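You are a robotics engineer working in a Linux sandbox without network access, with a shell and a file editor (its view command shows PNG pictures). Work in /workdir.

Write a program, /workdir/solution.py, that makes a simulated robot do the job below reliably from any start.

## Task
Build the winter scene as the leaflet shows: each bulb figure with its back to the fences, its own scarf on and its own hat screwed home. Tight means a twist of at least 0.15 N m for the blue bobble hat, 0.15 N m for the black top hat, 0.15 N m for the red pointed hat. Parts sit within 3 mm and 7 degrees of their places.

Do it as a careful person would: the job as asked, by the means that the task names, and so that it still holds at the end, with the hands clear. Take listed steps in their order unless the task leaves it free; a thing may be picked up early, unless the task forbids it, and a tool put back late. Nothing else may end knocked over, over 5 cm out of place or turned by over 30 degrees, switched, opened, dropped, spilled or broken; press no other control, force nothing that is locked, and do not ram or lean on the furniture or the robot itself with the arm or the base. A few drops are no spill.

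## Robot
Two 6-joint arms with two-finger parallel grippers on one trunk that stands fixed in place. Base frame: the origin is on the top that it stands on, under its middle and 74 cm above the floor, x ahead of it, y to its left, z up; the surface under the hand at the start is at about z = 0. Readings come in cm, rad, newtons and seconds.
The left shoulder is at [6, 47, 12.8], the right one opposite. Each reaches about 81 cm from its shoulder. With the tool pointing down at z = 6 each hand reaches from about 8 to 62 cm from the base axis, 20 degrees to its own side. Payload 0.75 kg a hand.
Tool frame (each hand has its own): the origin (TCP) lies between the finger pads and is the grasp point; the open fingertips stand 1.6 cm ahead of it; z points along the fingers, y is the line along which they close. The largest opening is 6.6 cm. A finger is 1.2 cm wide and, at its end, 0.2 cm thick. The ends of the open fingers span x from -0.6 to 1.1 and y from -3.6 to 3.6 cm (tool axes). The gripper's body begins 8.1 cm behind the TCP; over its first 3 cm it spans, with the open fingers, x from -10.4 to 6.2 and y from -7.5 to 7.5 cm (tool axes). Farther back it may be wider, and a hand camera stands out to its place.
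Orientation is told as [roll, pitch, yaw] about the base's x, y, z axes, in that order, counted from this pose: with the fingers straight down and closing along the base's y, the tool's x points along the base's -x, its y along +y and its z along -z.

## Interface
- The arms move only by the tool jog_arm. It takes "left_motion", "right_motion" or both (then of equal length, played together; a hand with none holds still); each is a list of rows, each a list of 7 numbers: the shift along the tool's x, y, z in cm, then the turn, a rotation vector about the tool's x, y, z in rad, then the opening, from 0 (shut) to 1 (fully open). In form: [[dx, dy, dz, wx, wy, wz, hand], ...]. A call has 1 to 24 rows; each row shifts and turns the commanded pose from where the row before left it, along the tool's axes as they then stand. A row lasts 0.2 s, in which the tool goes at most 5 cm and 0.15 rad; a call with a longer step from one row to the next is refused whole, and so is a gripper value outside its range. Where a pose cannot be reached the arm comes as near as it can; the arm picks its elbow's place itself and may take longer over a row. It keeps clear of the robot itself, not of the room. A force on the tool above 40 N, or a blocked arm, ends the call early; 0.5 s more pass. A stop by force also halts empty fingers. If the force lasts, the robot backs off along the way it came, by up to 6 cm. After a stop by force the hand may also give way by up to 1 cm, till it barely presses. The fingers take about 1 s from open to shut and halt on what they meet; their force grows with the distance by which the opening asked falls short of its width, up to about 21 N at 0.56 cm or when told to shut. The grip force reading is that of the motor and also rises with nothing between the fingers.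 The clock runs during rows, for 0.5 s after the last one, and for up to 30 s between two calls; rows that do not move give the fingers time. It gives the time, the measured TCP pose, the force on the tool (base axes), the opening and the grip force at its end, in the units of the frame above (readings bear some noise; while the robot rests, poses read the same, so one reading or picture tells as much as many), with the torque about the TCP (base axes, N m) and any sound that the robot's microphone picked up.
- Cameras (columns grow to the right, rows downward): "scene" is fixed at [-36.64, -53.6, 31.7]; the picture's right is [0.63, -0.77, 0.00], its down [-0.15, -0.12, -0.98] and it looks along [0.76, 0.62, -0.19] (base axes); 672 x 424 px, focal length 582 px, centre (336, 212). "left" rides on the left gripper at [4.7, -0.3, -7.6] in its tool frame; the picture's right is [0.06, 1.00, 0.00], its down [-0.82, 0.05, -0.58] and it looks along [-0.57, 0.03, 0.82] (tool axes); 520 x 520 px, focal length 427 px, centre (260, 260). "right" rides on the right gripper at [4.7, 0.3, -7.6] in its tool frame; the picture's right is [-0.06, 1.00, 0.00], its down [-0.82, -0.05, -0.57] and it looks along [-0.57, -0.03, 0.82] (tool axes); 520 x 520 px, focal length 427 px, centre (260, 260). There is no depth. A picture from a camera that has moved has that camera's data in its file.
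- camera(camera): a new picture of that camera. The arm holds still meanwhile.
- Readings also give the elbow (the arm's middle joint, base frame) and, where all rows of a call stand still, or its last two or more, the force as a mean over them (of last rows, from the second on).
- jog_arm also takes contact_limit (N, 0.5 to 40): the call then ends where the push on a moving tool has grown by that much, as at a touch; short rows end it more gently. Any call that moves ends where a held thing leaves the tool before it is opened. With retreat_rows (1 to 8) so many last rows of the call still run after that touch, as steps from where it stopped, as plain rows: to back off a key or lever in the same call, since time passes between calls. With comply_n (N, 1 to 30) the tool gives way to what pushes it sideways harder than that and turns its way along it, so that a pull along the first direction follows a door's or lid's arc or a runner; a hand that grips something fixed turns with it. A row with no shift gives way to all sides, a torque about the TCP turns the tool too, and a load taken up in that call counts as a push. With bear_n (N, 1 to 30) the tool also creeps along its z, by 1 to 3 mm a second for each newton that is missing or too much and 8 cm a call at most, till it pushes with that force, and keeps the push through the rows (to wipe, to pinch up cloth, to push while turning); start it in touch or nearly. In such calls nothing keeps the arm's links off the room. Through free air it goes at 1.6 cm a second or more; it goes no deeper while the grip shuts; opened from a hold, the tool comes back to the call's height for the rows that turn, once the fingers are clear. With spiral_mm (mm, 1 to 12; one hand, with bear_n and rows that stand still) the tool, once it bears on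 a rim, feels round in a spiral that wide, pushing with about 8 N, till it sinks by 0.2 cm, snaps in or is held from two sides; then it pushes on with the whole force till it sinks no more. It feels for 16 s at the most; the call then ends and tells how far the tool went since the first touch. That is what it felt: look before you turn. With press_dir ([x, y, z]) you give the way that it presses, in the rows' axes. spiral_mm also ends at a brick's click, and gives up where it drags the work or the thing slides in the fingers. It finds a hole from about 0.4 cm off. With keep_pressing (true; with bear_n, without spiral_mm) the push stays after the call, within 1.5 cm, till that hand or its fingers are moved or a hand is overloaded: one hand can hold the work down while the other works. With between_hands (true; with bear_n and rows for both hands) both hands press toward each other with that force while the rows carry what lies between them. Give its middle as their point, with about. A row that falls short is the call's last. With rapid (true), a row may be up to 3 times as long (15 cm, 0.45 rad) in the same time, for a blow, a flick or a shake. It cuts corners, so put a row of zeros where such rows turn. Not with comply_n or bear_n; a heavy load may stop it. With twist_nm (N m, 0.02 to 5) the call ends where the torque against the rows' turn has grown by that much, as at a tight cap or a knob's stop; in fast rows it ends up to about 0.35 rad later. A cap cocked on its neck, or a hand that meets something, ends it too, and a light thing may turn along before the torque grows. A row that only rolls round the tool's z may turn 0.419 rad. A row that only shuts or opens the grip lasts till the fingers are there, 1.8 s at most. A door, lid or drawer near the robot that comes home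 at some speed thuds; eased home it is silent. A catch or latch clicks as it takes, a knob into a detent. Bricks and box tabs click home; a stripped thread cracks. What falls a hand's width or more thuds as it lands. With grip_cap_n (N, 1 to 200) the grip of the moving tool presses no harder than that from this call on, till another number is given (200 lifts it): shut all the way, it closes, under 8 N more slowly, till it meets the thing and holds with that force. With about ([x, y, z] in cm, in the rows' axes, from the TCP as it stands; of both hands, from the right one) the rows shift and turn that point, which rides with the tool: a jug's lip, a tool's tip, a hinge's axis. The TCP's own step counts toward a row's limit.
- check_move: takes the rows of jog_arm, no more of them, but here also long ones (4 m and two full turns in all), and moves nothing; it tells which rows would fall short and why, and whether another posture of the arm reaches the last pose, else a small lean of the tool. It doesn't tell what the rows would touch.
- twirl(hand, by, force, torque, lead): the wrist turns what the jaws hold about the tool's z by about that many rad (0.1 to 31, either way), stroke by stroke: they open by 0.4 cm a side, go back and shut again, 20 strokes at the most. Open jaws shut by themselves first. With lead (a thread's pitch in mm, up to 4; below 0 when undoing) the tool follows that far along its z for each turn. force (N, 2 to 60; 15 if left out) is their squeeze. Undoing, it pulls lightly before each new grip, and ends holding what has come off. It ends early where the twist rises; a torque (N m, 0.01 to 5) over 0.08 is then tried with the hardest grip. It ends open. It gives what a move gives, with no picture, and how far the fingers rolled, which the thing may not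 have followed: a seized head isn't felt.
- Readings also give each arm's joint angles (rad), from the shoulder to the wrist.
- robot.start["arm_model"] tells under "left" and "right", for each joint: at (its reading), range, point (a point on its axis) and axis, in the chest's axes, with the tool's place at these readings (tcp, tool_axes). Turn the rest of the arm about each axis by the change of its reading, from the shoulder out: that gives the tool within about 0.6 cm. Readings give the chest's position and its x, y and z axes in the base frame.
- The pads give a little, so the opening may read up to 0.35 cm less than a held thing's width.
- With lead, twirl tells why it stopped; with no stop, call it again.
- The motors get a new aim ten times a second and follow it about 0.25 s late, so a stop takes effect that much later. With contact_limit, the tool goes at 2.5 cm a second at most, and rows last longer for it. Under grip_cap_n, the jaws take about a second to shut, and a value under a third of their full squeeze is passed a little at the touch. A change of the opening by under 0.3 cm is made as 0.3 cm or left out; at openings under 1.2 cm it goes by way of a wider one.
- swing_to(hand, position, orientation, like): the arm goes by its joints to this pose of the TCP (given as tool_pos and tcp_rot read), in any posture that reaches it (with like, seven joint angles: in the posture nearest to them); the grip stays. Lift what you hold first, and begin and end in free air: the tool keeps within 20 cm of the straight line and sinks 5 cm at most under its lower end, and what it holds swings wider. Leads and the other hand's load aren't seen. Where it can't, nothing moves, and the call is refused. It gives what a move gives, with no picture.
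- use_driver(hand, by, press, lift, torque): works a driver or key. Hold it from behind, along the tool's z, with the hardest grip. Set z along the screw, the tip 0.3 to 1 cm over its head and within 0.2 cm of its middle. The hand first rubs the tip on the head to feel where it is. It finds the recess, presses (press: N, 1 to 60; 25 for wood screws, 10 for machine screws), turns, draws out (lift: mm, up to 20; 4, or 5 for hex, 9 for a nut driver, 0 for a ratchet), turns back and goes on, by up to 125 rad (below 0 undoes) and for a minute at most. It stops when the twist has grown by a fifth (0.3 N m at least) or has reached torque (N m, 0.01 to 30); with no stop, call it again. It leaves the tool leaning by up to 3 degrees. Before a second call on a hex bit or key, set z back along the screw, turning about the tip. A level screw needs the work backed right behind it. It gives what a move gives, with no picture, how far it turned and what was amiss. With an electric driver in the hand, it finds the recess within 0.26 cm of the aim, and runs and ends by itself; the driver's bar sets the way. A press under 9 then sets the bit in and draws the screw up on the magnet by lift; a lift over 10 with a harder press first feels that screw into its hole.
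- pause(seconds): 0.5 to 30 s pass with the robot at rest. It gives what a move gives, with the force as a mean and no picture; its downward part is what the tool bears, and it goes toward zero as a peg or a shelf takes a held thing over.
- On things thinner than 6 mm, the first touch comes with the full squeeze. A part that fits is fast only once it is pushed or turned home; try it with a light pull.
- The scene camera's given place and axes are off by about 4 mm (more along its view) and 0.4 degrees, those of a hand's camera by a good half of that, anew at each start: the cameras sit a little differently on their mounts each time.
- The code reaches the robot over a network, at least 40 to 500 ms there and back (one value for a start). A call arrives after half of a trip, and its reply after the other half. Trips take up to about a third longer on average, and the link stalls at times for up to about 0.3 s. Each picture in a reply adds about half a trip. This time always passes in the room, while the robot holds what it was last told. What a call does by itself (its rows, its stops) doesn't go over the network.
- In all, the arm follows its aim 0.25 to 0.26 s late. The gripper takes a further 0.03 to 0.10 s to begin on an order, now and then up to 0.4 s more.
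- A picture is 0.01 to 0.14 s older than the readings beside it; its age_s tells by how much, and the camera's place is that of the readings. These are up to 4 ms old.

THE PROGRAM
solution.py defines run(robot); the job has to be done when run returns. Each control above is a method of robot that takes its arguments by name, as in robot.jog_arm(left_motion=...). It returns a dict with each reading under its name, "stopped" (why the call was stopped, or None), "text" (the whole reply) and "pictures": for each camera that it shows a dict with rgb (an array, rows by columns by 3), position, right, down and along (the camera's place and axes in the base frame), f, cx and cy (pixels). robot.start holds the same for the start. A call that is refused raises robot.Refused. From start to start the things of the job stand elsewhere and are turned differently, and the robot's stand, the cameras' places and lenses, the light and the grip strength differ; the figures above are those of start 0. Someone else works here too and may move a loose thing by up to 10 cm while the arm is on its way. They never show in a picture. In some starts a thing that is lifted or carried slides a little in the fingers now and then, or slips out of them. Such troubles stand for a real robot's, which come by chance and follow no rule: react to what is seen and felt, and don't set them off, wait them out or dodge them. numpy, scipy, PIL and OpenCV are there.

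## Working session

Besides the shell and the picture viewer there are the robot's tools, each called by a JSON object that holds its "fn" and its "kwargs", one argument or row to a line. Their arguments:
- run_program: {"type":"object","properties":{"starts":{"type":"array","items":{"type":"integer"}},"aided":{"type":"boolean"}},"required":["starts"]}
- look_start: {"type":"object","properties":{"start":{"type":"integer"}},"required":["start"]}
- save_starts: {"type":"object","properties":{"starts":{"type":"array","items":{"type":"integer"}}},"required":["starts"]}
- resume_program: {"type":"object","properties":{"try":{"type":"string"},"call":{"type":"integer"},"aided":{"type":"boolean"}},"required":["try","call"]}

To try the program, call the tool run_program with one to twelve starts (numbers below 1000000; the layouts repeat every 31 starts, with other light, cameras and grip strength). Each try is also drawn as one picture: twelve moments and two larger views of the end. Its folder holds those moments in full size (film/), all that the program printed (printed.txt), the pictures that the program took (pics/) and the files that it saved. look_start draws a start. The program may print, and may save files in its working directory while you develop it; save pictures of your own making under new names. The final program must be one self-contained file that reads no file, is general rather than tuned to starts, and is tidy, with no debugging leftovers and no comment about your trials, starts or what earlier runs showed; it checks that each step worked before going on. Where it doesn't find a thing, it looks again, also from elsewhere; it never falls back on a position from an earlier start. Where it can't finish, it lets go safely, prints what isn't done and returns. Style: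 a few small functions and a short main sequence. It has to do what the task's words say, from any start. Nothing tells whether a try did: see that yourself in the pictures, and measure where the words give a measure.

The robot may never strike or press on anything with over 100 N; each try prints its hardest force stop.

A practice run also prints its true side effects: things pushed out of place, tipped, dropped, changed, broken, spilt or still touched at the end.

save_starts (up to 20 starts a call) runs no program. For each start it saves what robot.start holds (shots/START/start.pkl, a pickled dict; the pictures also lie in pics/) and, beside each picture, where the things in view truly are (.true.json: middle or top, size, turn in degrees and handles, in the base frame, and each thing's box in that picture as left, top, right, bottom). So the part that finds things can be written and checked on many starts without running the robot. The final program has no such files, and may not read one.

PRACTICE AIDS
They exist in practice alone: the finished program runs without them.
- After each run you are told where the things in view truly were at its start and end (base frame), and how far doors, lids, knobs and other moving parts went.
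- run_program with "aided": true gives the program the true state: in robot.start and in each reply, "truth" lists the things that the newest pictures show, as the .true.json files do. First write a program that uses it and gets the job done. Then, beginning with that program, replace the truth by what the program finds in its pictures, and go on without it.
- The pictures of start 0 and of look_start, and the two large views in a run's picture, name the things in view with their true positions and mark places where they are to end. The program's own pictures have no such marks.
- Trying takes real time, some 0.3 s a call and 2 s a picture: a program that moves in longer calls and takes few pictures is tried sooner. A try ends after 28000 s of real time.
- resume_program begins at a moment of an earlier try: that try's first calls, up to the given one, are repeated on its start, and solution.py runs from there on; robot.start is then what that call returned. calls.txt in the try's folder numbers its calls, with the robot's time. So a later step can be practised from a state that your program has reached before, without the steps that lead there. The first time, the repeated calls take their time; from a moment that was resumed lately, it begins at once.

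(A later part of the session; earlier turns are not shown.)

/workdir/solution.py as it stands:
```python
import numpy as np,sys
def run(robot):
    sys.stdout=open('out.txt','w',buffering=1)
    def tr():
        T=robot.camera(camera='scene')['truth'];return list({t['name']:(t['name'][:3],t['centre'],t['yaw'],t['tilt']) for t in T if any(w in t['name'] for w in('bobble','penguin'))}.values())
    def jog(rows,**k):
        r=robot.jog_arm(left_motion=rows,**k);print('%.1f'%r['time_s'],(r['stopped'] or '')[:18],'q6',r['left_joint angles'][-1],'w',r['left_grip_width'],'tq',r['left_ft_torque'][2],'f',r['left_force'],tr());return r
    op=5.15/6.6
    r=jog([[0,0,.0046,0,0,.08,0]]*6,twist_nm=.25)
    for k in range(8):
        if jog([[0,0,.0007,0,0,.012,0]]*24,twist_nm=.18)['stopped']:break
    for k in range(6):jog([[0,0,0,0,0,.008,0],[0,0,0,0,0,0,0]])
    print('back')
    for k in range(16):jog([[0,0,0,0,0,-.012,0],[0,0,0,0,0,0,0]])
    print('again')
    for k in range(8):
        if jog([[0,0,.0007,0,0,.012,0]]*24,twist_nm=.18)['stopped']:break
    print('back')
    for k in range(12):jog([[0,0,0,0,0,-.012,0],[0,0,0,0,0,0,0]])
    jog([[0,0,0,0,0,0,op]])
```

```bash
cd /workdir; ls; wc -l src/*.py; cat build.sh; cat exp/log.py
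```

```text
_c.py
_r1.py
build.sh
cal
data
dev.py
exp
keep_grip
mont.py
old
pics
runs
shots
solution.py
src
start0
tab.py
tab2.py
v
   173 src/a_geom.py
   187 src/b_shapes.py
    98 src/c_models.py
   147 src/d_arm.py
   262 src/e_view.py
   159 src/f_move.py
   215 src/g_find.py
   153 src/h_job.py
   221 src/j_plan.py
   191 src/k_see.py
   234 src/l_hands.py
    64 src/z_main.py
  2104 total
#!/bin/bash
# usage: build.sh [dev files...]  -> solution.py
cd /workdir; cat src/[a-y]_*.py "$@" > solution.py; python3 -c "import ast;ast.parse(open('solution.py').read())"; wc -l solution.py


import pickle,sys,os,time,traceback,functools
LOG=[];ST=dict(sc=None,depth=0,truth={},G=np.eye(4),tag='',t0=time.time())
KEY={'purple scarf':'purple','bobble hat':'bobble','pointed hat':'pointed'}
def key_of(th):return KEY.get(th.name,th.name.replace('left ','').replace('right ',''))
def P(*a):print('%5.0f'%ST['sc'].link.reply['time_s'],' '*ST['depth'],*a)
def strip(r):return {k:v for k,v in r.items() if k not in('truth','text','pictures')}
def rel(A,B):
    d=inv(A)@B;return 'd%s t%.1f y%.1f'%((d[:3,3]).round(2),lean(d)/DEG,heading(d)/DEG)
def note_truth(T):
    for t in T or []:
        if 'yaw' not in t:continue
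        L=ST['truth'].setdefault(t['name'],[]);two='tree' in t['name'] or 'fence' in t['name']
        old=min(L,key=lambda o:length(np.array(o['centre'])-t['centre']),default=None)
        if old is not None and two and len(L)<2 and length(np.array(old['centre'])-t['centre'])>.5:old=None
        if old is not None:
            d=length(np.array(old['centre'])-t['centre']);cur=ST.get('cur')
            if (d>.35 or abs(old['tilt']-t['tilt'])>6) and not(cur and key_of(cur) in t['name']):P('!!MOVED',t['name'],old['centre'],old['yaw'],old['tilt'],'->',t['centre'],t['yaw'],t['tilt'])
            L.remove(old)
        L.append(t)
def truth(th,T):
    ts=[t for t in ST.get('now') or [] if key_of(th) in t['name']]
    if not ts or T is None:return 'T?'
    m=carry(T,th.shape.middle);t=min(ts,key=lambda t:length(carry(ST['G'],t['centre'])-m))
    s='Terr%s tilt %.0f/%d'%((m-carry(ST['G'],t['centre'])).round(2),lean(T)/DEG,t['tilt'])
    if len(th.turns)>1 and t['tilt']<20:s+=' yaw%.0f'%wrap((heading(T)-heading(ST['G']))/DEG-t['yaw'],360 if th.shape.marks else 180)
    return s
def _picture(s,a,_pic=Scene.picture):
    r=s.link.robot.camera(camera=a.side);a.picture=lambda:View(a,r['pictures'][a.side]);v=_pic(s,a)
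    rec=dict(tag=ST['tag'],side=a.side,pic={k:x for k,x in r['pictures'][a.side].items() if k!='rgb'},png=cv2.imencode('.png',v.rgb)[1],truth=r.get('truth'),read=strip(s.link.reply),t=r.get('time_s'),
        things={t.name:(t.pose,t.placed) for t in(s.plaque,*s.things)},loads={b.side:(b.load.name,b.grip) for b in s.arms if b.load})
    v.n=ST['n']=ST.get('n',-1)+1
    with open('log.pkl','ab') as f:pickle.dump(rec,f)
    if r.get('truth'):ST['now']=r['truth']
    note_truth(r.get('truth'));return v
Scene.picture=_picture
def _call(s,control,_c=Link.call,**k):
    r=_c(s,control,**k);extra=[l for l in r['text'].split('\n') if any(w in l.lower() for w in('sound','heard','thud','click','crack','reach'))and 'joints allow' not in l]
    if (r['stopped'] and 'torque grew' not in r['stopped']) or extra:P('!!',control,[a for a in k if 'motion' in a],r['stopped'],extra)
    return r
Link.call=_call
def wrapf(name,after=None,before=None,nest=False):
    f=globals()[name]
    @functools.wraps(f)
    def g(*a,**k):
        m=before(*a,**k) if before else None
        ST['depth']+=nest;old=ST['tag'];ST['tag']=name if nest else old
        try:r=f(*a,**k)
        finally:ST['depth']-=nest;ST['tag']=old
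        if after:after(r,m,*a,**k)
        return r
    globals()[name]=g
def fs(f):return 'm%.2f(l%.2f s%.2f n%d)%s'%(f.merit,f.likeness,f.support,f.count,' face' if f.face_seen else '')
def vs(V):return [v.n for v in V] if len(V)<9 else len(V)
def a_cal(r,m,sc):
    t=ST['truth'].get('pale blue plaque')
    if t:ST['G']=sc.plaque.pose@inv(pose(rot_z(t[0]['yaw']*DEG),[*t[0]['centre'][:2],0]))
    P('cal',len(r),'miss %.1f'%ST['miss'],sc.plaque.pose[:2,3],round(heading(sc.plaque.pose)/DEG,1),'G',ST['G'][:2,3])
def a_survey(r,m,sc):
    c={a.side:a.errors for a in sc.arms};c.update({a.side+'_col':a.table_colour for a in sc.arms});c['plaque']=sc.plaque.pose;c['furniture']=[T for _,T in sc.furniture];c['G']=ST['G'];c['room']=sc.ground.room
    c['things']={t.name:(t.pose,t.face_seen) for t in sc.things};pickle.dump(c,open('cal.pkl','wb'))
def alltruth():ST['now']=[t for L in ST['truth'].values() for t in L]
wrapf('calibrate',lambda r,m,*a:ST.update(miss=r[1].max()) or (r[1].max()>10 and P('calmiss',r[1].round(0))))
wrapf('calibrate_arms',a_cal,nest=True);wrapf('survey',a_survey,nest=True)
wrapf('find',lambda r,m,th,V,*a:(alltruth(),P('find',th.name,vs(V),fs(r),truth(th,r.pose))))
wrapf('find_near',lambda r,m,th,V,o:(alltruth(),P('near',th.name if ST['tag']=='review' else '',vs(V),fs(r),truth(th,r.pose),('| '+rel(th.nearest_place(r.pose),r.pose)) if th.base.placed and length(th.places()[0][:3,3]-r.pose[:3,3])<2 else '')))
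wrapf('last_look',lambda r,m,sc,a,th:P('last',ST['n'],fs(r),(carry(r.pose,th.shape.middle)-m).round(2),truth(th,r.pose)),lambda sc,a,th:th.middle)
def b_adv(sc,th):ST['cur']=th;P('==',th.name,th.tries,'cpu%.0f real%.0f'%(time.process_time(),time.time()-ST['t0']))
wrapf('advance',before=b_adv,nest=True)
wrapf('plan_moves',lambda M,m,sc,th:P('plan',*['%s p%.0f @%s %s'%(x.arm.side,180-lean(x.grip)/DEG,carry(inv(x.grip),PAD*UP).round(1),'in' if x.last else x.end[:3,3].round()) for x in M]))
wrapf('grasp',lambda r,m,sc,a,th,s,g,*x:P('grasp',a.side,a.width,step_between(r,g)[3:].round(2)))
def a_ease(r,m,a,T,*x):
    if not r or length(step_between(a.tool,T)[3:])>.45:P('ease',r,step_between(a.tool,T)[3:].round(2))
wrapf('ease_to',a_ease)
def a_load(r,m,a,V,*x):
    th=a.load;s='';b=th.base;ts=[t for t in ST.get('now') or [] if key_of(th) in t['name']];tb=ST['truth'].get(next((k for k in ST['truth'] if key_of(b) in k),None))
    if ts and tb and b.pose is not None:
        m=carry(r.pose,th.shape.middle);t=min(ts,key=lambda t:length(carry(ST['G'],t['centre'])-m));B=pose(rot_z(tb[0]['yaw']*DEG),tb[0]['centre'])@shift(*-b.shape.middle)
        s='Tmm%s tilt %.0f/%d'%((10*(carry(inv(b.pose),m)-carry(inv(B),t['centre']))).round(1),lean(r.pose)/DEG,t['tilt'])
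        if len(th.turns)>1:s+=' yaw%.0f'%wrap((heading(r.pose)-heading(b.pose))/DEG-t['yaw']+tb[0]['yaw'],180)
    P('load',vs(V),'s%.2f n%d'%(r.support,r.count),rel(a.tool@a.grip,r.pose),s)
wrapf('fit_load',a_load)
def _fo(shape,*a,_f=fit_outline,**k):
    r=_f(shape,*a,**k)
    if ST.get('first'):ST['first']=0;ST['base']=r
    return r
fit_outline=_fo
def b_lined(sc,b,*a):ST['first']=1;return b.pose
wrapf('lined_up',lambda r,m,sc,b,*a:P('base','s%.2f n%d'%(ST['base'].support,ST['base'].count),rel(m,b.pose)),b_lined)
wrapf('sight_plaque',lambda r,m,v,*a:ST['tag']!='calibrate_arms' and (r is None or r.support<.8 or r.count<50) and P('plaque',v.n,r and fs(r)))
wrapf('follow_plaque',lambda r,m,sc:sc.plaque.pose is not m and P('plaque moved',rel(m,sc.plaque.pose),truth(sc.plaque,sc.plaque.pose)),lambda sc:sc.plaque.pose)
wrapf('better_plaque_pose',lambda r,m,sc,f:P('slack %.3f'%plaque_slack(sc,sc.plaque.pose),r is not None and ('-> %.3f'%plaque_slack(sc,r),rel(sc.plaque.pose,r))))
wrapf('line_up',lambda r,m,a,g,w:P('lineup %.0fs'%(a.link.reply['time_s']-m),rel(g,a.tool@a.grip)),lambda a,g,w:a.link.reply['time_s'])
wrapf('enter',lambda r,m,a,p,k:not r and P('BLOCKED',rel(p,a.tool@a.grip)))
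wrapf('press_home',lambda r,m,a,p:P('home' if r else 'NOT HOME',rel(p,a.tool@a.grip),a.read('force'),a.width))
wrapf('turn_hat',lambda r,m,a,h,*x:P('turned %.1f'%r,a.side,ST.get('strokes')),lambda *a:ST.update(strokes=[]))
def _jog(s,steps,_j=Arm.jog,**k):
    b=s.tool;r=_j(s,steps,**k)
    if 'twist_nm' in k:ST['strokes'].append('%.1f%s w%.1f'%(step_between(b,s.tool)[2],'' if r else '!',s.width))
    return r
Arm.jog=_jog
wrapf('review',nest=True,before=lambda sc:P('review'));wrapf('put_away',before=lambda sc,a:P('put_away'));wrapf('hand_over',before=lambda *a:P('hand_over'));wrapf('set_down',before=lambda *a:P('set_down'))
wrapf('look_at',lambda r,m,sc,p,*a:not r and P('NO VIEW',np.atleast_2d(p).mean(0)))
def verdict(sc):
    T=ST['truth'];pl=T.get('pale blue plaque')
    if not pl:return
    B=inv(pose(rot_z(pl[0]['yaw']*DEG),[*pl[0]['centre'][:2],0]));out=[]
    for th in sc.things:
        S=shift(*th.spot) if th.snug else shift(*th.base.spot)@shift(*th.spot)@shift(z=-th.thread);goal=carry(S,th.shape.middle)
        ts=[t for k,L in T.items() if key_of(th) in k for t in L]
        if not ts:out.append(th.name+' ?');continue
        t=min(ts,key=lambda t:length(carry(B,t['centre'])-goal));e=carry(B,t['centre'])-goal;y=wrap(t['yaw']-pl[0]['yaw'],360 if th.shape.marks else 180)*(len(th.turns)>1)
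        P('final',th.name,e.round(2),'tilt',t['tilt'],'yaw',y)
        if length(e)>.3 or t['tilt']>6 or abs(y)>6:out.append('%s %.2f t%d y%d'%(th.name,length(e),t['tilt'],y))
    P('VERDICT',out or 'OK','cpu%.0f real%.0f'%(time.process_time(),time.time()-ST['t0']))
_run=run
def _init(s,robot,_i=Scene.__init__):_i(s,robot);ST['sc']=s
Scene.__init__=_init
def run(robot):
    sys.stdout=open('out.txt','w',buffering=1);np.set_printoptions(precision=2,suppress=True,linewidth=170,floatmode='maxprec')
    pickle.dump(dict(robot.start),open('start.pkl','wb'))
    try:_run(robot)
    except Exception:print(traceback.format_exc())
    verdict(ST['sc'])
```

```bash
cd /workdir; cat src/a_geom.py src/b_shapes.py src/c_models.py
```

```text
"""Builds the winter scene: figures, scarves, hats, fences and trees, in the leaflet's order.

Lengths are in cm and angles in rad. A pose is a 4 x 4 matrix; a part's own z is its upright axis.
"""
import itertools
from contextlib import suppress
from copy import copy
from dataclasses import dataclass, field
from functools import cached_property

import cv2
import numpy as np
from scipy.optimize import least_squares
from scipy.spatial import ConvexHull, KDTree
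from scipy.spatial.transform import Rotation

DEG = np.pi / 180
UP = np.array([0.0, 0.0, 1.0])
FINGERS_DOWN = np.diag([-1.0, 1.0, -1.0])
WAIST_LIMIT, BACK_LIMIT = 1.335, -0.55  # farther round or farther back, the arm meets the robot's body


class Trouble(Exception):
    """A step did not work; the caller looks again and retries, or gives up safely."""


class Unseen(Trouble):
    """The pictures do not show a held thing well."""


# ---------------------------------------------------------------- geometry

def rot_x(a):
    c, s = np.cos(a), np.sin(a)
    return np.array([[1.0, 0, 0], [0, c, -s], [0, s, c]])


def rot_y(a):
    c, s = np.cos(a), np.sin(a)
    return np.array([[c, 0, s], [0, 1.0, 0], [-s, 0, c]])


def rot_z(a):
    c, s = np.cos(a), np.sin(a)
    return np.array([[c, -s, 0], [s, c, 0], [0, 0, 1.0]])


def rot(vector):
    return cv2.Rodrigues(np.array(vector, float))[0]


def rot_vector(R):
    return Rotation.from_matrix(R).as_rotvec()


def pose(R=np.eye(3), p=(0, 0, 0)):
    T = np.eye(4)
    T[:3, :3], T[:3, 3] = R, p
    return T


def shift(x=0.0, y=0.0, z=0.0):
    return pose(p=(x, y, z))


def inv(T):
    return pose(T[:3, :3].T, -T[:3, :3].T @ T[:3, 3])


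def carry(T, points):
    """Points given in the frame T, told in the frame that T is given in."""
    return np.asarray(points) @ T[:3, :3].T + T[:3, 3]


def nudged(T, step):
    """T after a small turn (step[:3]) and shift (step[3:]) in its own axes."""
    return T @ pose(rot(step[:3]), step[3:])


def step_between(A, B):
    D = inv(A) @ B
    return np.r_[rot_vector(D[:3, :3]), D[:3, 3]]


def unit(v):
    return v / np.maximum(np.linalg.norm(v, axis=-1, keepdims=True), 1e-9)


def length(v):
    return np.linalg.norm(v, axis=-1)


def wrap(angle, period=2 * np.pi):
    return (angle + period / 2) % period - period / 2


def heading(T):
    return np.arctan2(T[1, 0], T[0, 0])


def lean(T):
    return np.arccos(np.clip(T[2, 2], -1, 1))


def flattened(T):
    """The pose as it would be, standing upright on the table."""
    return pose(rot_z(heading(T)), T[:3, 3] * [1, 1, 0])


def grid(*axes):
    return np.stack(np.meshgrid(*axes, indexing="ij"), -1).reshape(-1, len(axes))


def axes_along(direction):
    """Axes whose z has this direction."""
    z = unit(direction)
    return rot_z(np.arctan2(z[1], z[0])) @ rot_y(np.arccos(np.clip(z[2], -1, 1)))


def hand_axes(yaw, pitch=0.0, roll=0.0):
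    """Tool axes; with a negative pitch the fingers point out along the yaw."""
    return rot_z(yaw) @ rot_y(pitch) @ rot_x(roll) @ FINGERS_DOWN


class Chain:
    """Kinematics of one arm: waist, shoulder, elbow and a wrist whose three axes meet.

    Joint angles are the motors' readings; offsets and stand tell how the true arm differs from them.
    """

    def __init__(self, model, chest):
        points, at = np.array(model["point"]), model["at"]
        upper = points[3] - points[1]
        self.sign = model["axis"][0][2]
        self.shoulder = points[1] + chest
        self.upper, self.fore = length(upper), length(points[5] - points[3])
        self.hand = length(model["tcp"] - points[5])
        self.crook = np.arctan2(length(upper[:2]), upper[2]) * np.sign(upper[0]) - at[1]
        self.low, self.high = np.delete(model["range"], 2, axis=0).T
        self.low[[0, 1, 2, 4]], self.high[0] = (-WAIST_LIMIT, BACK_LIMIT, self.crook + 0.2, 0.25), WAIST_LIMIT
        self.offsets, self.stand = np.zeros(6), shift(*self.shoulder)

    def links(self, q):
        """Elbow, wrist and tool pose."""
        q = q + self.offsets
        waist = self.stand[:3, :3] @ rot_z(self.sign * q[0])
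        elbow = self.stand[:3, 3] + waist @ rot_y(q[1] + self.crook)[:, 2] * self.upper
        fore = waist @ rot_y(q[1] + q[2])
        wrist = elbow + fore[:, 2] * self.fore
        R = fore @ rot_z(self.sign * q[3]) @ rot_y(q[4]) @ rot_z(self.sign * q[5])
        return elbow, wrist, pose(R, wrist + R[:, 2] * self.hand)

    def tool(self, q):
        return self.links(q)[2]

    def solve(self, T):
        """Joint angles for a tool pose (or an array of them), with the elbow up and the wrist bent downward."""
        T = inv(self.stand) @ T
        w = T[..., :3, 3] - T[..., :3, 2] * self.hand
        bend = np.arccos(np.clip((length(w) ** 2 - self.upper ** 2 - self.fore ** 2) / (2 * self.upper * self.fore), -1, 1))
        tip = np.arctan2(length(w[..., :2]), w[..., 2])
        tip = tip - np.arctan2(self.fore * np.sin(bend), self.upper + self.fore * np.cos(bend))
        waist = np.arctan2(w[..., 1], w[..., 0])
        level = (T[..., 0, :3] + 1j * T[..., 1, :3]) * np.exp(-1j * waist)[..., None]
        steep = (T[..., 2, :3] + 1j * level.real) * np.exp(-1j * (tip + bend))[..., None]
        x, y, z = steep.imag, level.imag, steep.real  # the tool's axes along those of the forearm
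        return wrap(np.stack([self.sign * waist, tip - self.crook, bend + self.crook,
                              self.sign * np.arctan2(y[..., 2], x[..., 2]), np.arccos(np.clip(z[..., 2], -1, 1)),
                              self.sign * np.arctan2(z[..., 1], -z[..., 0])], -1) - self.offsets)

    def slack(self, q):
        """How far the joints are from their ends, a straight elbow and a straight wrist."""
        return np.minimum(q - self.low, self.high - q).min(-1)


# ---------------------------------------------------------------- shapes

# Each paint beside the table's colour: least and most log lightness, log red / green, log blue / green, their spread.
PAINTS = {
    "table": (-0.65, 0.22, 0.0, 0.0, 0.02), "plaque": (0.1, 0.8, -0.035, 0.04, 0.02), "wood": (-0.4, 0.45, 0.2, -0.35, 0.05),
    "white": (-0.25, 0.8, 0.06, -0.04, 0.03), "black": (-2.4, -0.85, 0.12, -0.2, 0.17), "stick": (-1.1, 0.0, 0.17, -0.29, 0.05),
    "brown": (-1.5, 0.0, 0.33, -0.68, 0.08), "skin": (-0.6, 0.25, 0.29, -0.28, 0.05), "leaf": (-1.9, -0.6, -0.75, -0.85, 0.16),
    "green": (-1.7, -0.4, -0.85, -1.0, 0.2), "red": (-1.6, -0.1, 1.2, -0.4, 0.16), "blue": (-1.1, 0.0, -0.7, 0.56, 0.12),
    "purple": (-1.4, 0.0, 0.54, 0.72, 0.14), "yellow": (-0.9, 0.2, 0.24, -1.45, 0.12)}
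PAINT = {name: k for k, name in enumerate([*PAINTS, "mirror", "bright"])}
SIDES = np.array([(rot_z(2.4 * k) @ rot_y(np.arccos(1 - (k + 0.5) / 75)))[:, 2] for k in range(150)])


def thinned(points, spacing):
    """Indices of points that lie about a spacing apart."""
    cells = np.floor(points / spacing + 0.37).astype(int) @ [1, 1009, 1009 ** 2]
    return np.unique(cells, return_index=True)[1]


class Lathe:
    """A turned solid. Its profile runs counterclockwise as (radius, z, paint of the stretch that follows)."""
    CELL = 0.04

    def __init__(self, profile, x=0.0):
        self.origin = np.array([x, 0.0, 0.0])
        corners = np.array([p[:2] for p in profile], float)
        rows = []
        for a, b, (*_, paint) in zip(corners, corners[1:], profile):
            normal = unit(np.array([b[1] - a[1], a[0] - b[0]]))
            for t in np.linspace(0, 1, 2 + int(length(b - a) / 0.25)):
                rows.append([*(a + (b - a) * t), *normal, PAINT[paint]])
        r, z, nr, nz, paint = np.array(rows).T[..., None]
        turn = np.linspace(0, 2 * np.pi, 49)
        self.points = np.stack([r * np.cos(turn), r * np.sin(turn), z + 0 * turn], -1) + self.origin
        self.normals = np.stack([nr * np.cos(turn), nr * np.sin(turn), nz + 0 * turn], -1)
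        self.paints = (paint + 0 * turn).astype(int)
        self.low = np.array([-corners[:, 0].max(), corners[:, 1].min()]) - 2
        mask = np.zeros(((corners.max(0) + 2 - self.low) / self.CELL).astype(int)[::-1], np.uint8)
        cv2.fillPoly(mask, [np.round((corners * [s, 1] - self.low) / self.CELL).astype(int) for s in (1, -1)], 1)
        outside, inside = (cv2.distanceTransform(m, cv2.DIST_L2, 0) for m in (1 - mask, mask))
        self.field = (outside - inside) * self.CELL

    def skin(self):
        return self.points.reshape(-1, 3), self.normals.reshape(-1, 3), self.paints.ravel()

    def distance(self, points):
        p = points - self.origin
        cell = (np.stack([np.hypot(p[..., 0], p[..., 1]), p[..., 2]], -1) - self.low) / self.CELL
        held = np.clip(cell, 0, np.array(self.field.shape[::-1]) - 1)
        k = np.round(held).astype(int)
        return self.field[k[..., 1], k[..., 0]] + 0.7 * length(cell - held) * self.CELL

    def outline(self, eye):
        facing = ((eye - self.points) * self.normals).sum(-1)
        found = []
        for a, b in ((np.s_[:-1], np.s_[1:]), (np.s_[:, :-1], np.s_[:, 1:])):
            turns = facing[a] * facing[b] < 0
            t = (facing[a][turns] / (facing[a][turns] - facing[b][turns]))[:, None]
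            mix = [v[a][turns] * (1 - t) + v[b][turns] * t for v in (self.points, self.normals)]
            found.append((mix[0], unit(mix[1]), np.where(facing[a] > 0, self.paints[a], self.paints[b])[turns]))
        return [np.concatenate(column) for column in zip(*found)]


class Block:
    """A convex solid with flat faces. Where its creases show, they count as outline too."""

    def __init__(self, corners, paint="black", creases=False):
        self.creases = creases
        self.hull = hull = ConvexHull(corners)
        self.paint, self.planes = PAINT[paint], np.unique(hull.equations.round(6), axis=0)
        points, sides = [], []
        for face, (triangle, neighbours) in enumerate(zip(hull.simplices, hull.neighbors)):
            for k, other in enumerate(neighbours):
                pair = hull.equations[[face, other], :3]
                if other > face and pair[0] @ pair[1] < 0.999:
                    a, b = hull.points[np.delete(triangle, k)]
                    count = 1 + int(length(b - a) / 0.3)
                    points += [a + (b - a) * (i + 0.5) / count for i in range(count)]
                    sides += [pair] * count
        self.edges, self.sides = np.array(points), np.array(sides)

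    def skin(self):
        points, normals = [], []
        for triangle, plane in zip(self.hull.points[self.hull.simplices], self.hull.equations):
            count = 2 + int(length(triangle - triangle[[1, 2, 0]]).max() / 0.5)
            mix = grid(*[np.linspace(0, 1, count)] * 2)
            mix = mix[mix.sum(1) < 1.001]
            points.append(triangle[0] + mix @ (triangle[1:] - triangle[0]))
            normals.append(np.tile(plane[:3], (len(mix), 1)))
        points = np.concatenate(points)
        return points, np.concatenate(normals), np.full(len(points), self.paint)

    def distance(self, points):
        return (points @ self.planes[:, :3].T + self.planes[:, 3]).max(-1)

    def outline(self, eye):
        facing = ((eye - self.edges)[:, None] * self.sides).sum(-1)
        crease = (facing.min(1) > 0.2 * length(eye - self.edges)) & self.creases
        shown = (facing.prod(1) < 0) | crease
        normals = (facing[:, ::-1, None] * self.sides * [[1], [-1]]).sum(1) * np.sign(facing[:, 1:])
        return self.edges[shown], unit(normals[shown]), np.where(crease, PAINT["mirror"], self.paint)[shown]


def box(x, y, z, paint="black", creases=False):
    """A block from its spans; a single number is a span of that much to either side."""
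    return Block(grid(*[(-s, s) if np.isscalar(s) else s for s in (x, y, z)]), paint, creases)


class Shape:
    """A rigid thing made of lathes and blocks."""

    def __init__(self, *solids, spacing=0.5):
        self.solids, self.spacing, self.marks = solids, spacing, []
        points, normals, paints = map(np.concatenate, zip(*(s.skin() for s in solids)))
        bare = np.flatnonzero(self.distance(points + 0.1 * normals) > 0)
        keep = bare[thinned(points[bare] + 0.4 * normals[bare] * spacing, spacing)]
        self.points, self.normals, self.paints = points[keep], normals[keep], paints[keep]
        self.middle = (points.min(0) + points.max(0)) / 2
        self.radius, self.half = length(points - self.middle).max(), np.ptp(points, axis=0) / 2

    def distance(self, points):
        """About how far the points are from the surface, negative inside."""
        return np.min([s.distance(points) for s in self.solids], 0)

    def outline(self, eye):
        """Points on the outline as seen from the eye, normals across the line of sight, and paints."""
        points, normals, paints = map(np.concatenate, zip(*(s.outline(eye) for s in self.solids)))
        keep = thinned(points + 0.1 * normals, self.spacing / 2)
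        return points[keep], normals[keep], paints[keep]

    @cached_property
    def looks(self):
        """For each of the SIDES that it may be seen from: points that show, points just beside it, and their paints."""
        random, gap, looks = np.random.default_rng(0), max(self.spacing, 0.6), []
        for side in SIDES:
            facing, depth = self.normals @ side, self.points @ side
            flat = self.points - np.outer(depth, side)
            tree = KDTree(flat)
            apart, near = tree.query(flat, 10)
            covered = ((apart < 0.7 * self.spacing) & (depth[near] > depth[:, None] + 2.5 * self.spacing)).any(1)
            shown = np.maximum(facing - 0.2, 0) * ~covered + 1e-9
            outward = gap * unit(self.normals - np.outer(facing, side))
            beside = (tree.query(flat + outward)[0] > 0.75 * gap) + 1e-9
            a, b = (random.choice(len(flat), 100, p=weights / weights.sum()) for weights in (shown, beside))
            looks.append(([self.points[a], self.points[b] + outward[b]], [self.paints[a], self.paints[b]]))
        return [np.array(column) for column in zip(*looks)]


class PlaqueShape(Shape):
    """The plaque; its outline is the rim of its top face and of its pockets and holes."""
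    TOP = 1.8
    POCKETS = ((-9, -2.8), (0, -2.8), (9, -2.8))
    FENCE_HOLES = ((-7.7, 5), (-1.7, 5), (1.7, 5), (7.7, 5))
    TREE_HOLES = ((-12.5, 4), (12.5, 4))

    def __init__(self):
        super().__init__(box(15, 7, (0, self.TOP), "plaque"), spacing=2)
        rims = [self.square((0, 0), (14.98, 6.98), 0.8, 1)] + [self.square(c, (1.44, 1.44), 0.3, -1) for c in self.POCKETS]
        around = np.array([rot_z(a)[:2, 0] for a in np.arange(10) * np.pi / 5])
        for holes, radius in ((self.FENCE_HOLES, 0.275), (self.TREE_HOLES, 0.405)):
            rims += [(c + radius * around, -around) for c in holes]
        points, outward = map(np.concatenate, zip(*rims))
        self.rim = np.c_[points, np.full(len(points), self.TOP)]
        self.outward = np.c_[outward, np.zeros(len(points))]
        self.outer = np.arange(len(points)) < len(rims[0][0])

    @staticmethod
    def square(centre, half, step, sign):
        points, normals = [], []
        for axis, side in itertools.product((0, 1), (-1, 1)):
            normal, along, span = side * np.eye(2)[axis], np.eye(2)[1 - axis], half[1 - axis] - 0.3
            for s in np.linspace(-span, span, int(2 * span / step)):
                points.append(centre + normal * half[axis] + along * s)
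                normals.append(sign * normal)
        return np.array(points), np.array(normals)

    def outline(self, eye):
        rays = eye - self.rim
        crisp = ~self.outer | ((rays * self.outward).sum(1) < 0)
        normals = unit(np.cross(rays, np.cross(self.outward, UP)))
        normals *= np.sign((normals * self.outward).sum(1, keepdims=True))
        return self.rim[crisp], normals[crisp], np.full(crisp.sum(), PAINT["bright"])


PLAQUE = PlaqueShape()


def finger(side):
    tip = grid((-0.12, 0.82), (0, 0.12), (1.6,))
    root = grid((-3.3, 2.4), (0.3, 2.6), (-4.3, -8))
    return Block(np.r_[tip, root] * [1, side, 1])


FINGERS = [Shape(finger(side), spacing=0.6) for side in (-1, 1)]
HAND = Shape(box(2.8, 7.5, (-10.3, -8)), box((2.8, 6.3), 1.4, (-10, -7.2)), box((-10.6, -2.8), 2.6, (-14, -9.3)),
             box(2.8, 3.2, (-23, -10.3)), spacing=1.2)
LIMB = Shape(Lathe([(0, -3, "black"), (3.8, -2, "black"), (3.8, 32, "black"), (0, 33.5, "black")]), spacing=3)
TRUNK = Shape(Lathe([(0, 0, "mirror"), (6, 0, "mirror"), (6, 12, "blue"), (3, 14, "blue"), (3, 40, "blue"), (0, 40, "blue")]),
              spacing=3)
ARM_BASE = Shape(Lathe([(r, z, "black") for r, z in ((0, 0), (11.5, 0), (11.5, 2), (7, 2), (7, 14), (0, 14))]),
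                 box((-19, 0), 6, (0, 7)), spacing=3)


def hand_pieces(tool, width):
    """The hand's shapes with their poses."""
    return [(HAND, tool)] + [(shape, tool @ shift(y=side * width / 2)) for shape, side in zip(FINGERS, (-1, 1))]


def arc(radius, z, first, last, paint, count=6):
    """A stretch of a ball's profile, between two latitudes in degrees."""
    return [(radius * np.cos(a), z + radius * np.sin(a), paint) for a in np.linspace(first, last, count) * DEG]


FACINGS = np.arange(-180, 180, 2) * DEG


def log_colour(paint):
    darkest, lightest, red, blue, _ = PAINTS[paint]
    return (darkest + lightest) / 2 + np.array([red, 0, blue]) - (red + blue) / 3


def bulb(body, waist, face, *patches):
    """A figure that faces its own -y; its patches of paint are (z, half height, half angle, paint).

    For each patch it has a mark: points all round the figure at that height, the half angle, and the change of colour.
    """
    ball = arc(3.0, 4.4, -60, -7, body, 7)[:-1] + [(2.98, 4.05, waist)] + arc(3.0, 4.4, 7.6, 28, body, 4)
    neck = [(2.18, 6.5, body), (1.92, 7.0, face), (1.52, 8.0, face), (1.33, 8.9, face)]
    cap = [(1.27, 9.3, "mirror"), (1.27, 11.1, "black"), (0.85, 11.38, "black"), (0, 11.48, "black")]
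    shape = Shape(Lathe([(0, 1.4, "white"), (1.45, 1.4, "white")] + ball + neck + cap), box(1.35, 1.35, (0, 1.4), "brown", True))
    heights, radii = np.array([(z, r) for r, z, _ in ball + neck + cap]).T
    around = np.arctan2(shape.points[:, 0], -shape.points[:, 1])
    for z, tall, wide, paint in patches:
        shape.paints[np.hypot((shape.points[:, 2] - z) / tall, around / (wide * DEG)) < 0.9] = PAINT[paint]
        levels = z + tall * np.array([-0.35, 0, 0.35])
        belt = np.stack(np.broadcast_arrays(*np.multiply.outer([np.sin(FACINGS), -np.cos(FACINGS)], np.interp(levels, heights, radii)),
                                            levels), -1)
        shape.marks.append((belt, wide * DEG, log_colour(paint) - log_colour(body if z < 7 else face)))
    return shape


def tree():
    profile = [(0, 0, "brown"), (0.3, 0, "brown"), (0.385, 0.1, "brown"), (0.385, 2.8, "leaf")]
    for r, z in ((1.97, 2.8), (1.97, 3.9), (1.1, 5), (1.55, 5), (1.55, 5.9), (0.75, 7.1), (1.17, 7.1), (1.15, 7.95), (0, 9.8)):
        profile.append((r, z, "leaf"))
    return Shape(Lathe(profile), spacing=0.4)


def fence():
    post = [(r, z, "stick") for r, z in ((0, 0), (0.15, 0), (0.235, 0.1), (0.235, 5.6), (0.15, 5.7), (0, 5.7))]
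    picket = np.r_[grid((-0.5, 0.5), (-0.22, 0.22), (1.65, 5.7)), grid((0,), (-0.22, 0.22), (6.4,))]
    rails = [box(3.9, y, z, "stick") for y in ((-0.4, -0.22), (0.22, 0.4)) for z in ((2.2, 3.1), (4.3, 5.2))]
    return Shape(*rails, *(Lathe(post, x) for x in (-3, 3)), *(Block(picket + [x, 0, 0], "stick") for x in (-1.6, 0, 1.6)),
                 spacing=0.4)


def scarf(paint):
    section = (2.2, 0), (2.7, 0), (2.84, 0.25), (2.84, 0.75), (2.7, 1), (2.2, 1), (2.08, 0.75), (2.08, 0.25), (2.2, 0)
    return Shape(Lathe([(r, z, paint) for r, z in section]), spacing=0.4)


def hat(brim, body, crown):
    inside = [(0, 2.1, body), (1.37, 2.1, body), (1.37, 0.3, brim), (1.5, 0, brim)]
    return Shape(Lathe(inside + [(2.1, 0, brim), (2.1, 0.4, brim)] + crown), spacing=0.4)


def board(*rails):
    return Shape(box(12, 13, (0, 0.8), "wood"), *(box(11, y, (0.8, z), "wood") for y, z in rails), spacing=1.5)


PENGUIN = bulb("black", "black", "black", (4.4, 2.1, 46, "white"), (8.35, 0.95, 49, "white"))
SNOWMAN = bulb("white", "white", "white", *((z, 0.22, 5, "black") for z in (4.05, 5.05, 6.0)), (8.3, 0.2, 11, "brown"))
ELF = bulb("green", "black", "skin", *((z, 0.15, 8, "yellow") for z in (3.95, 4.9, 5.75)), (8.12, 0.2, 11, "red"))
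TREE, FENCE = tree(), fence()
BOBBLE_HAT = hat("white", "blue", [(1.7, 0.4, "blue"), (1.7, 2.35, "blue"), (1.5, 2.9, "blue"), (0.9, 3.35, "blue")]
                 + arc(0.55, 4.0, -60, 90, "white"))
TOP_HAT = hat("black", "black", [(1.72, 0.4, "red"), (1.72, 1.1, "black"), (1.72, 3.43, "black"), (0, 3.43, "black")])
POINTED_HAT = hat("white", "red", [(1.72, 0.4, "red"), (1.72, 2.3, "red")] + arc(0.57, 5.6, -60, 90, "white"))
FIGURE_BOARD = board(((4.5, 9.5), 2.3), ((-3.2, -0.8), 2.3), ((-10.2, -7.8), 2.3))
HAT_BOARD = board(((-7.8, -7.0), 1.5), ((-5.0, -4.2), 1.5))
LEAFLET = Shape(Block(np.r_[grid((-22, 22), (-9.6, 9.6), (0,)), grid((-22, 22), (-2, 2), (26.5,))]), spacing=5)
WALLS = Shape(box((-30, 90), (67, 70), (0, 70)), box((76, 80), 70, (0, 70)), spacing=20)
UNSEEN = Shape(box((15, 70), 70, (0, 13)), box((52, 80), 70, (0, 30)), spacing=20)
```

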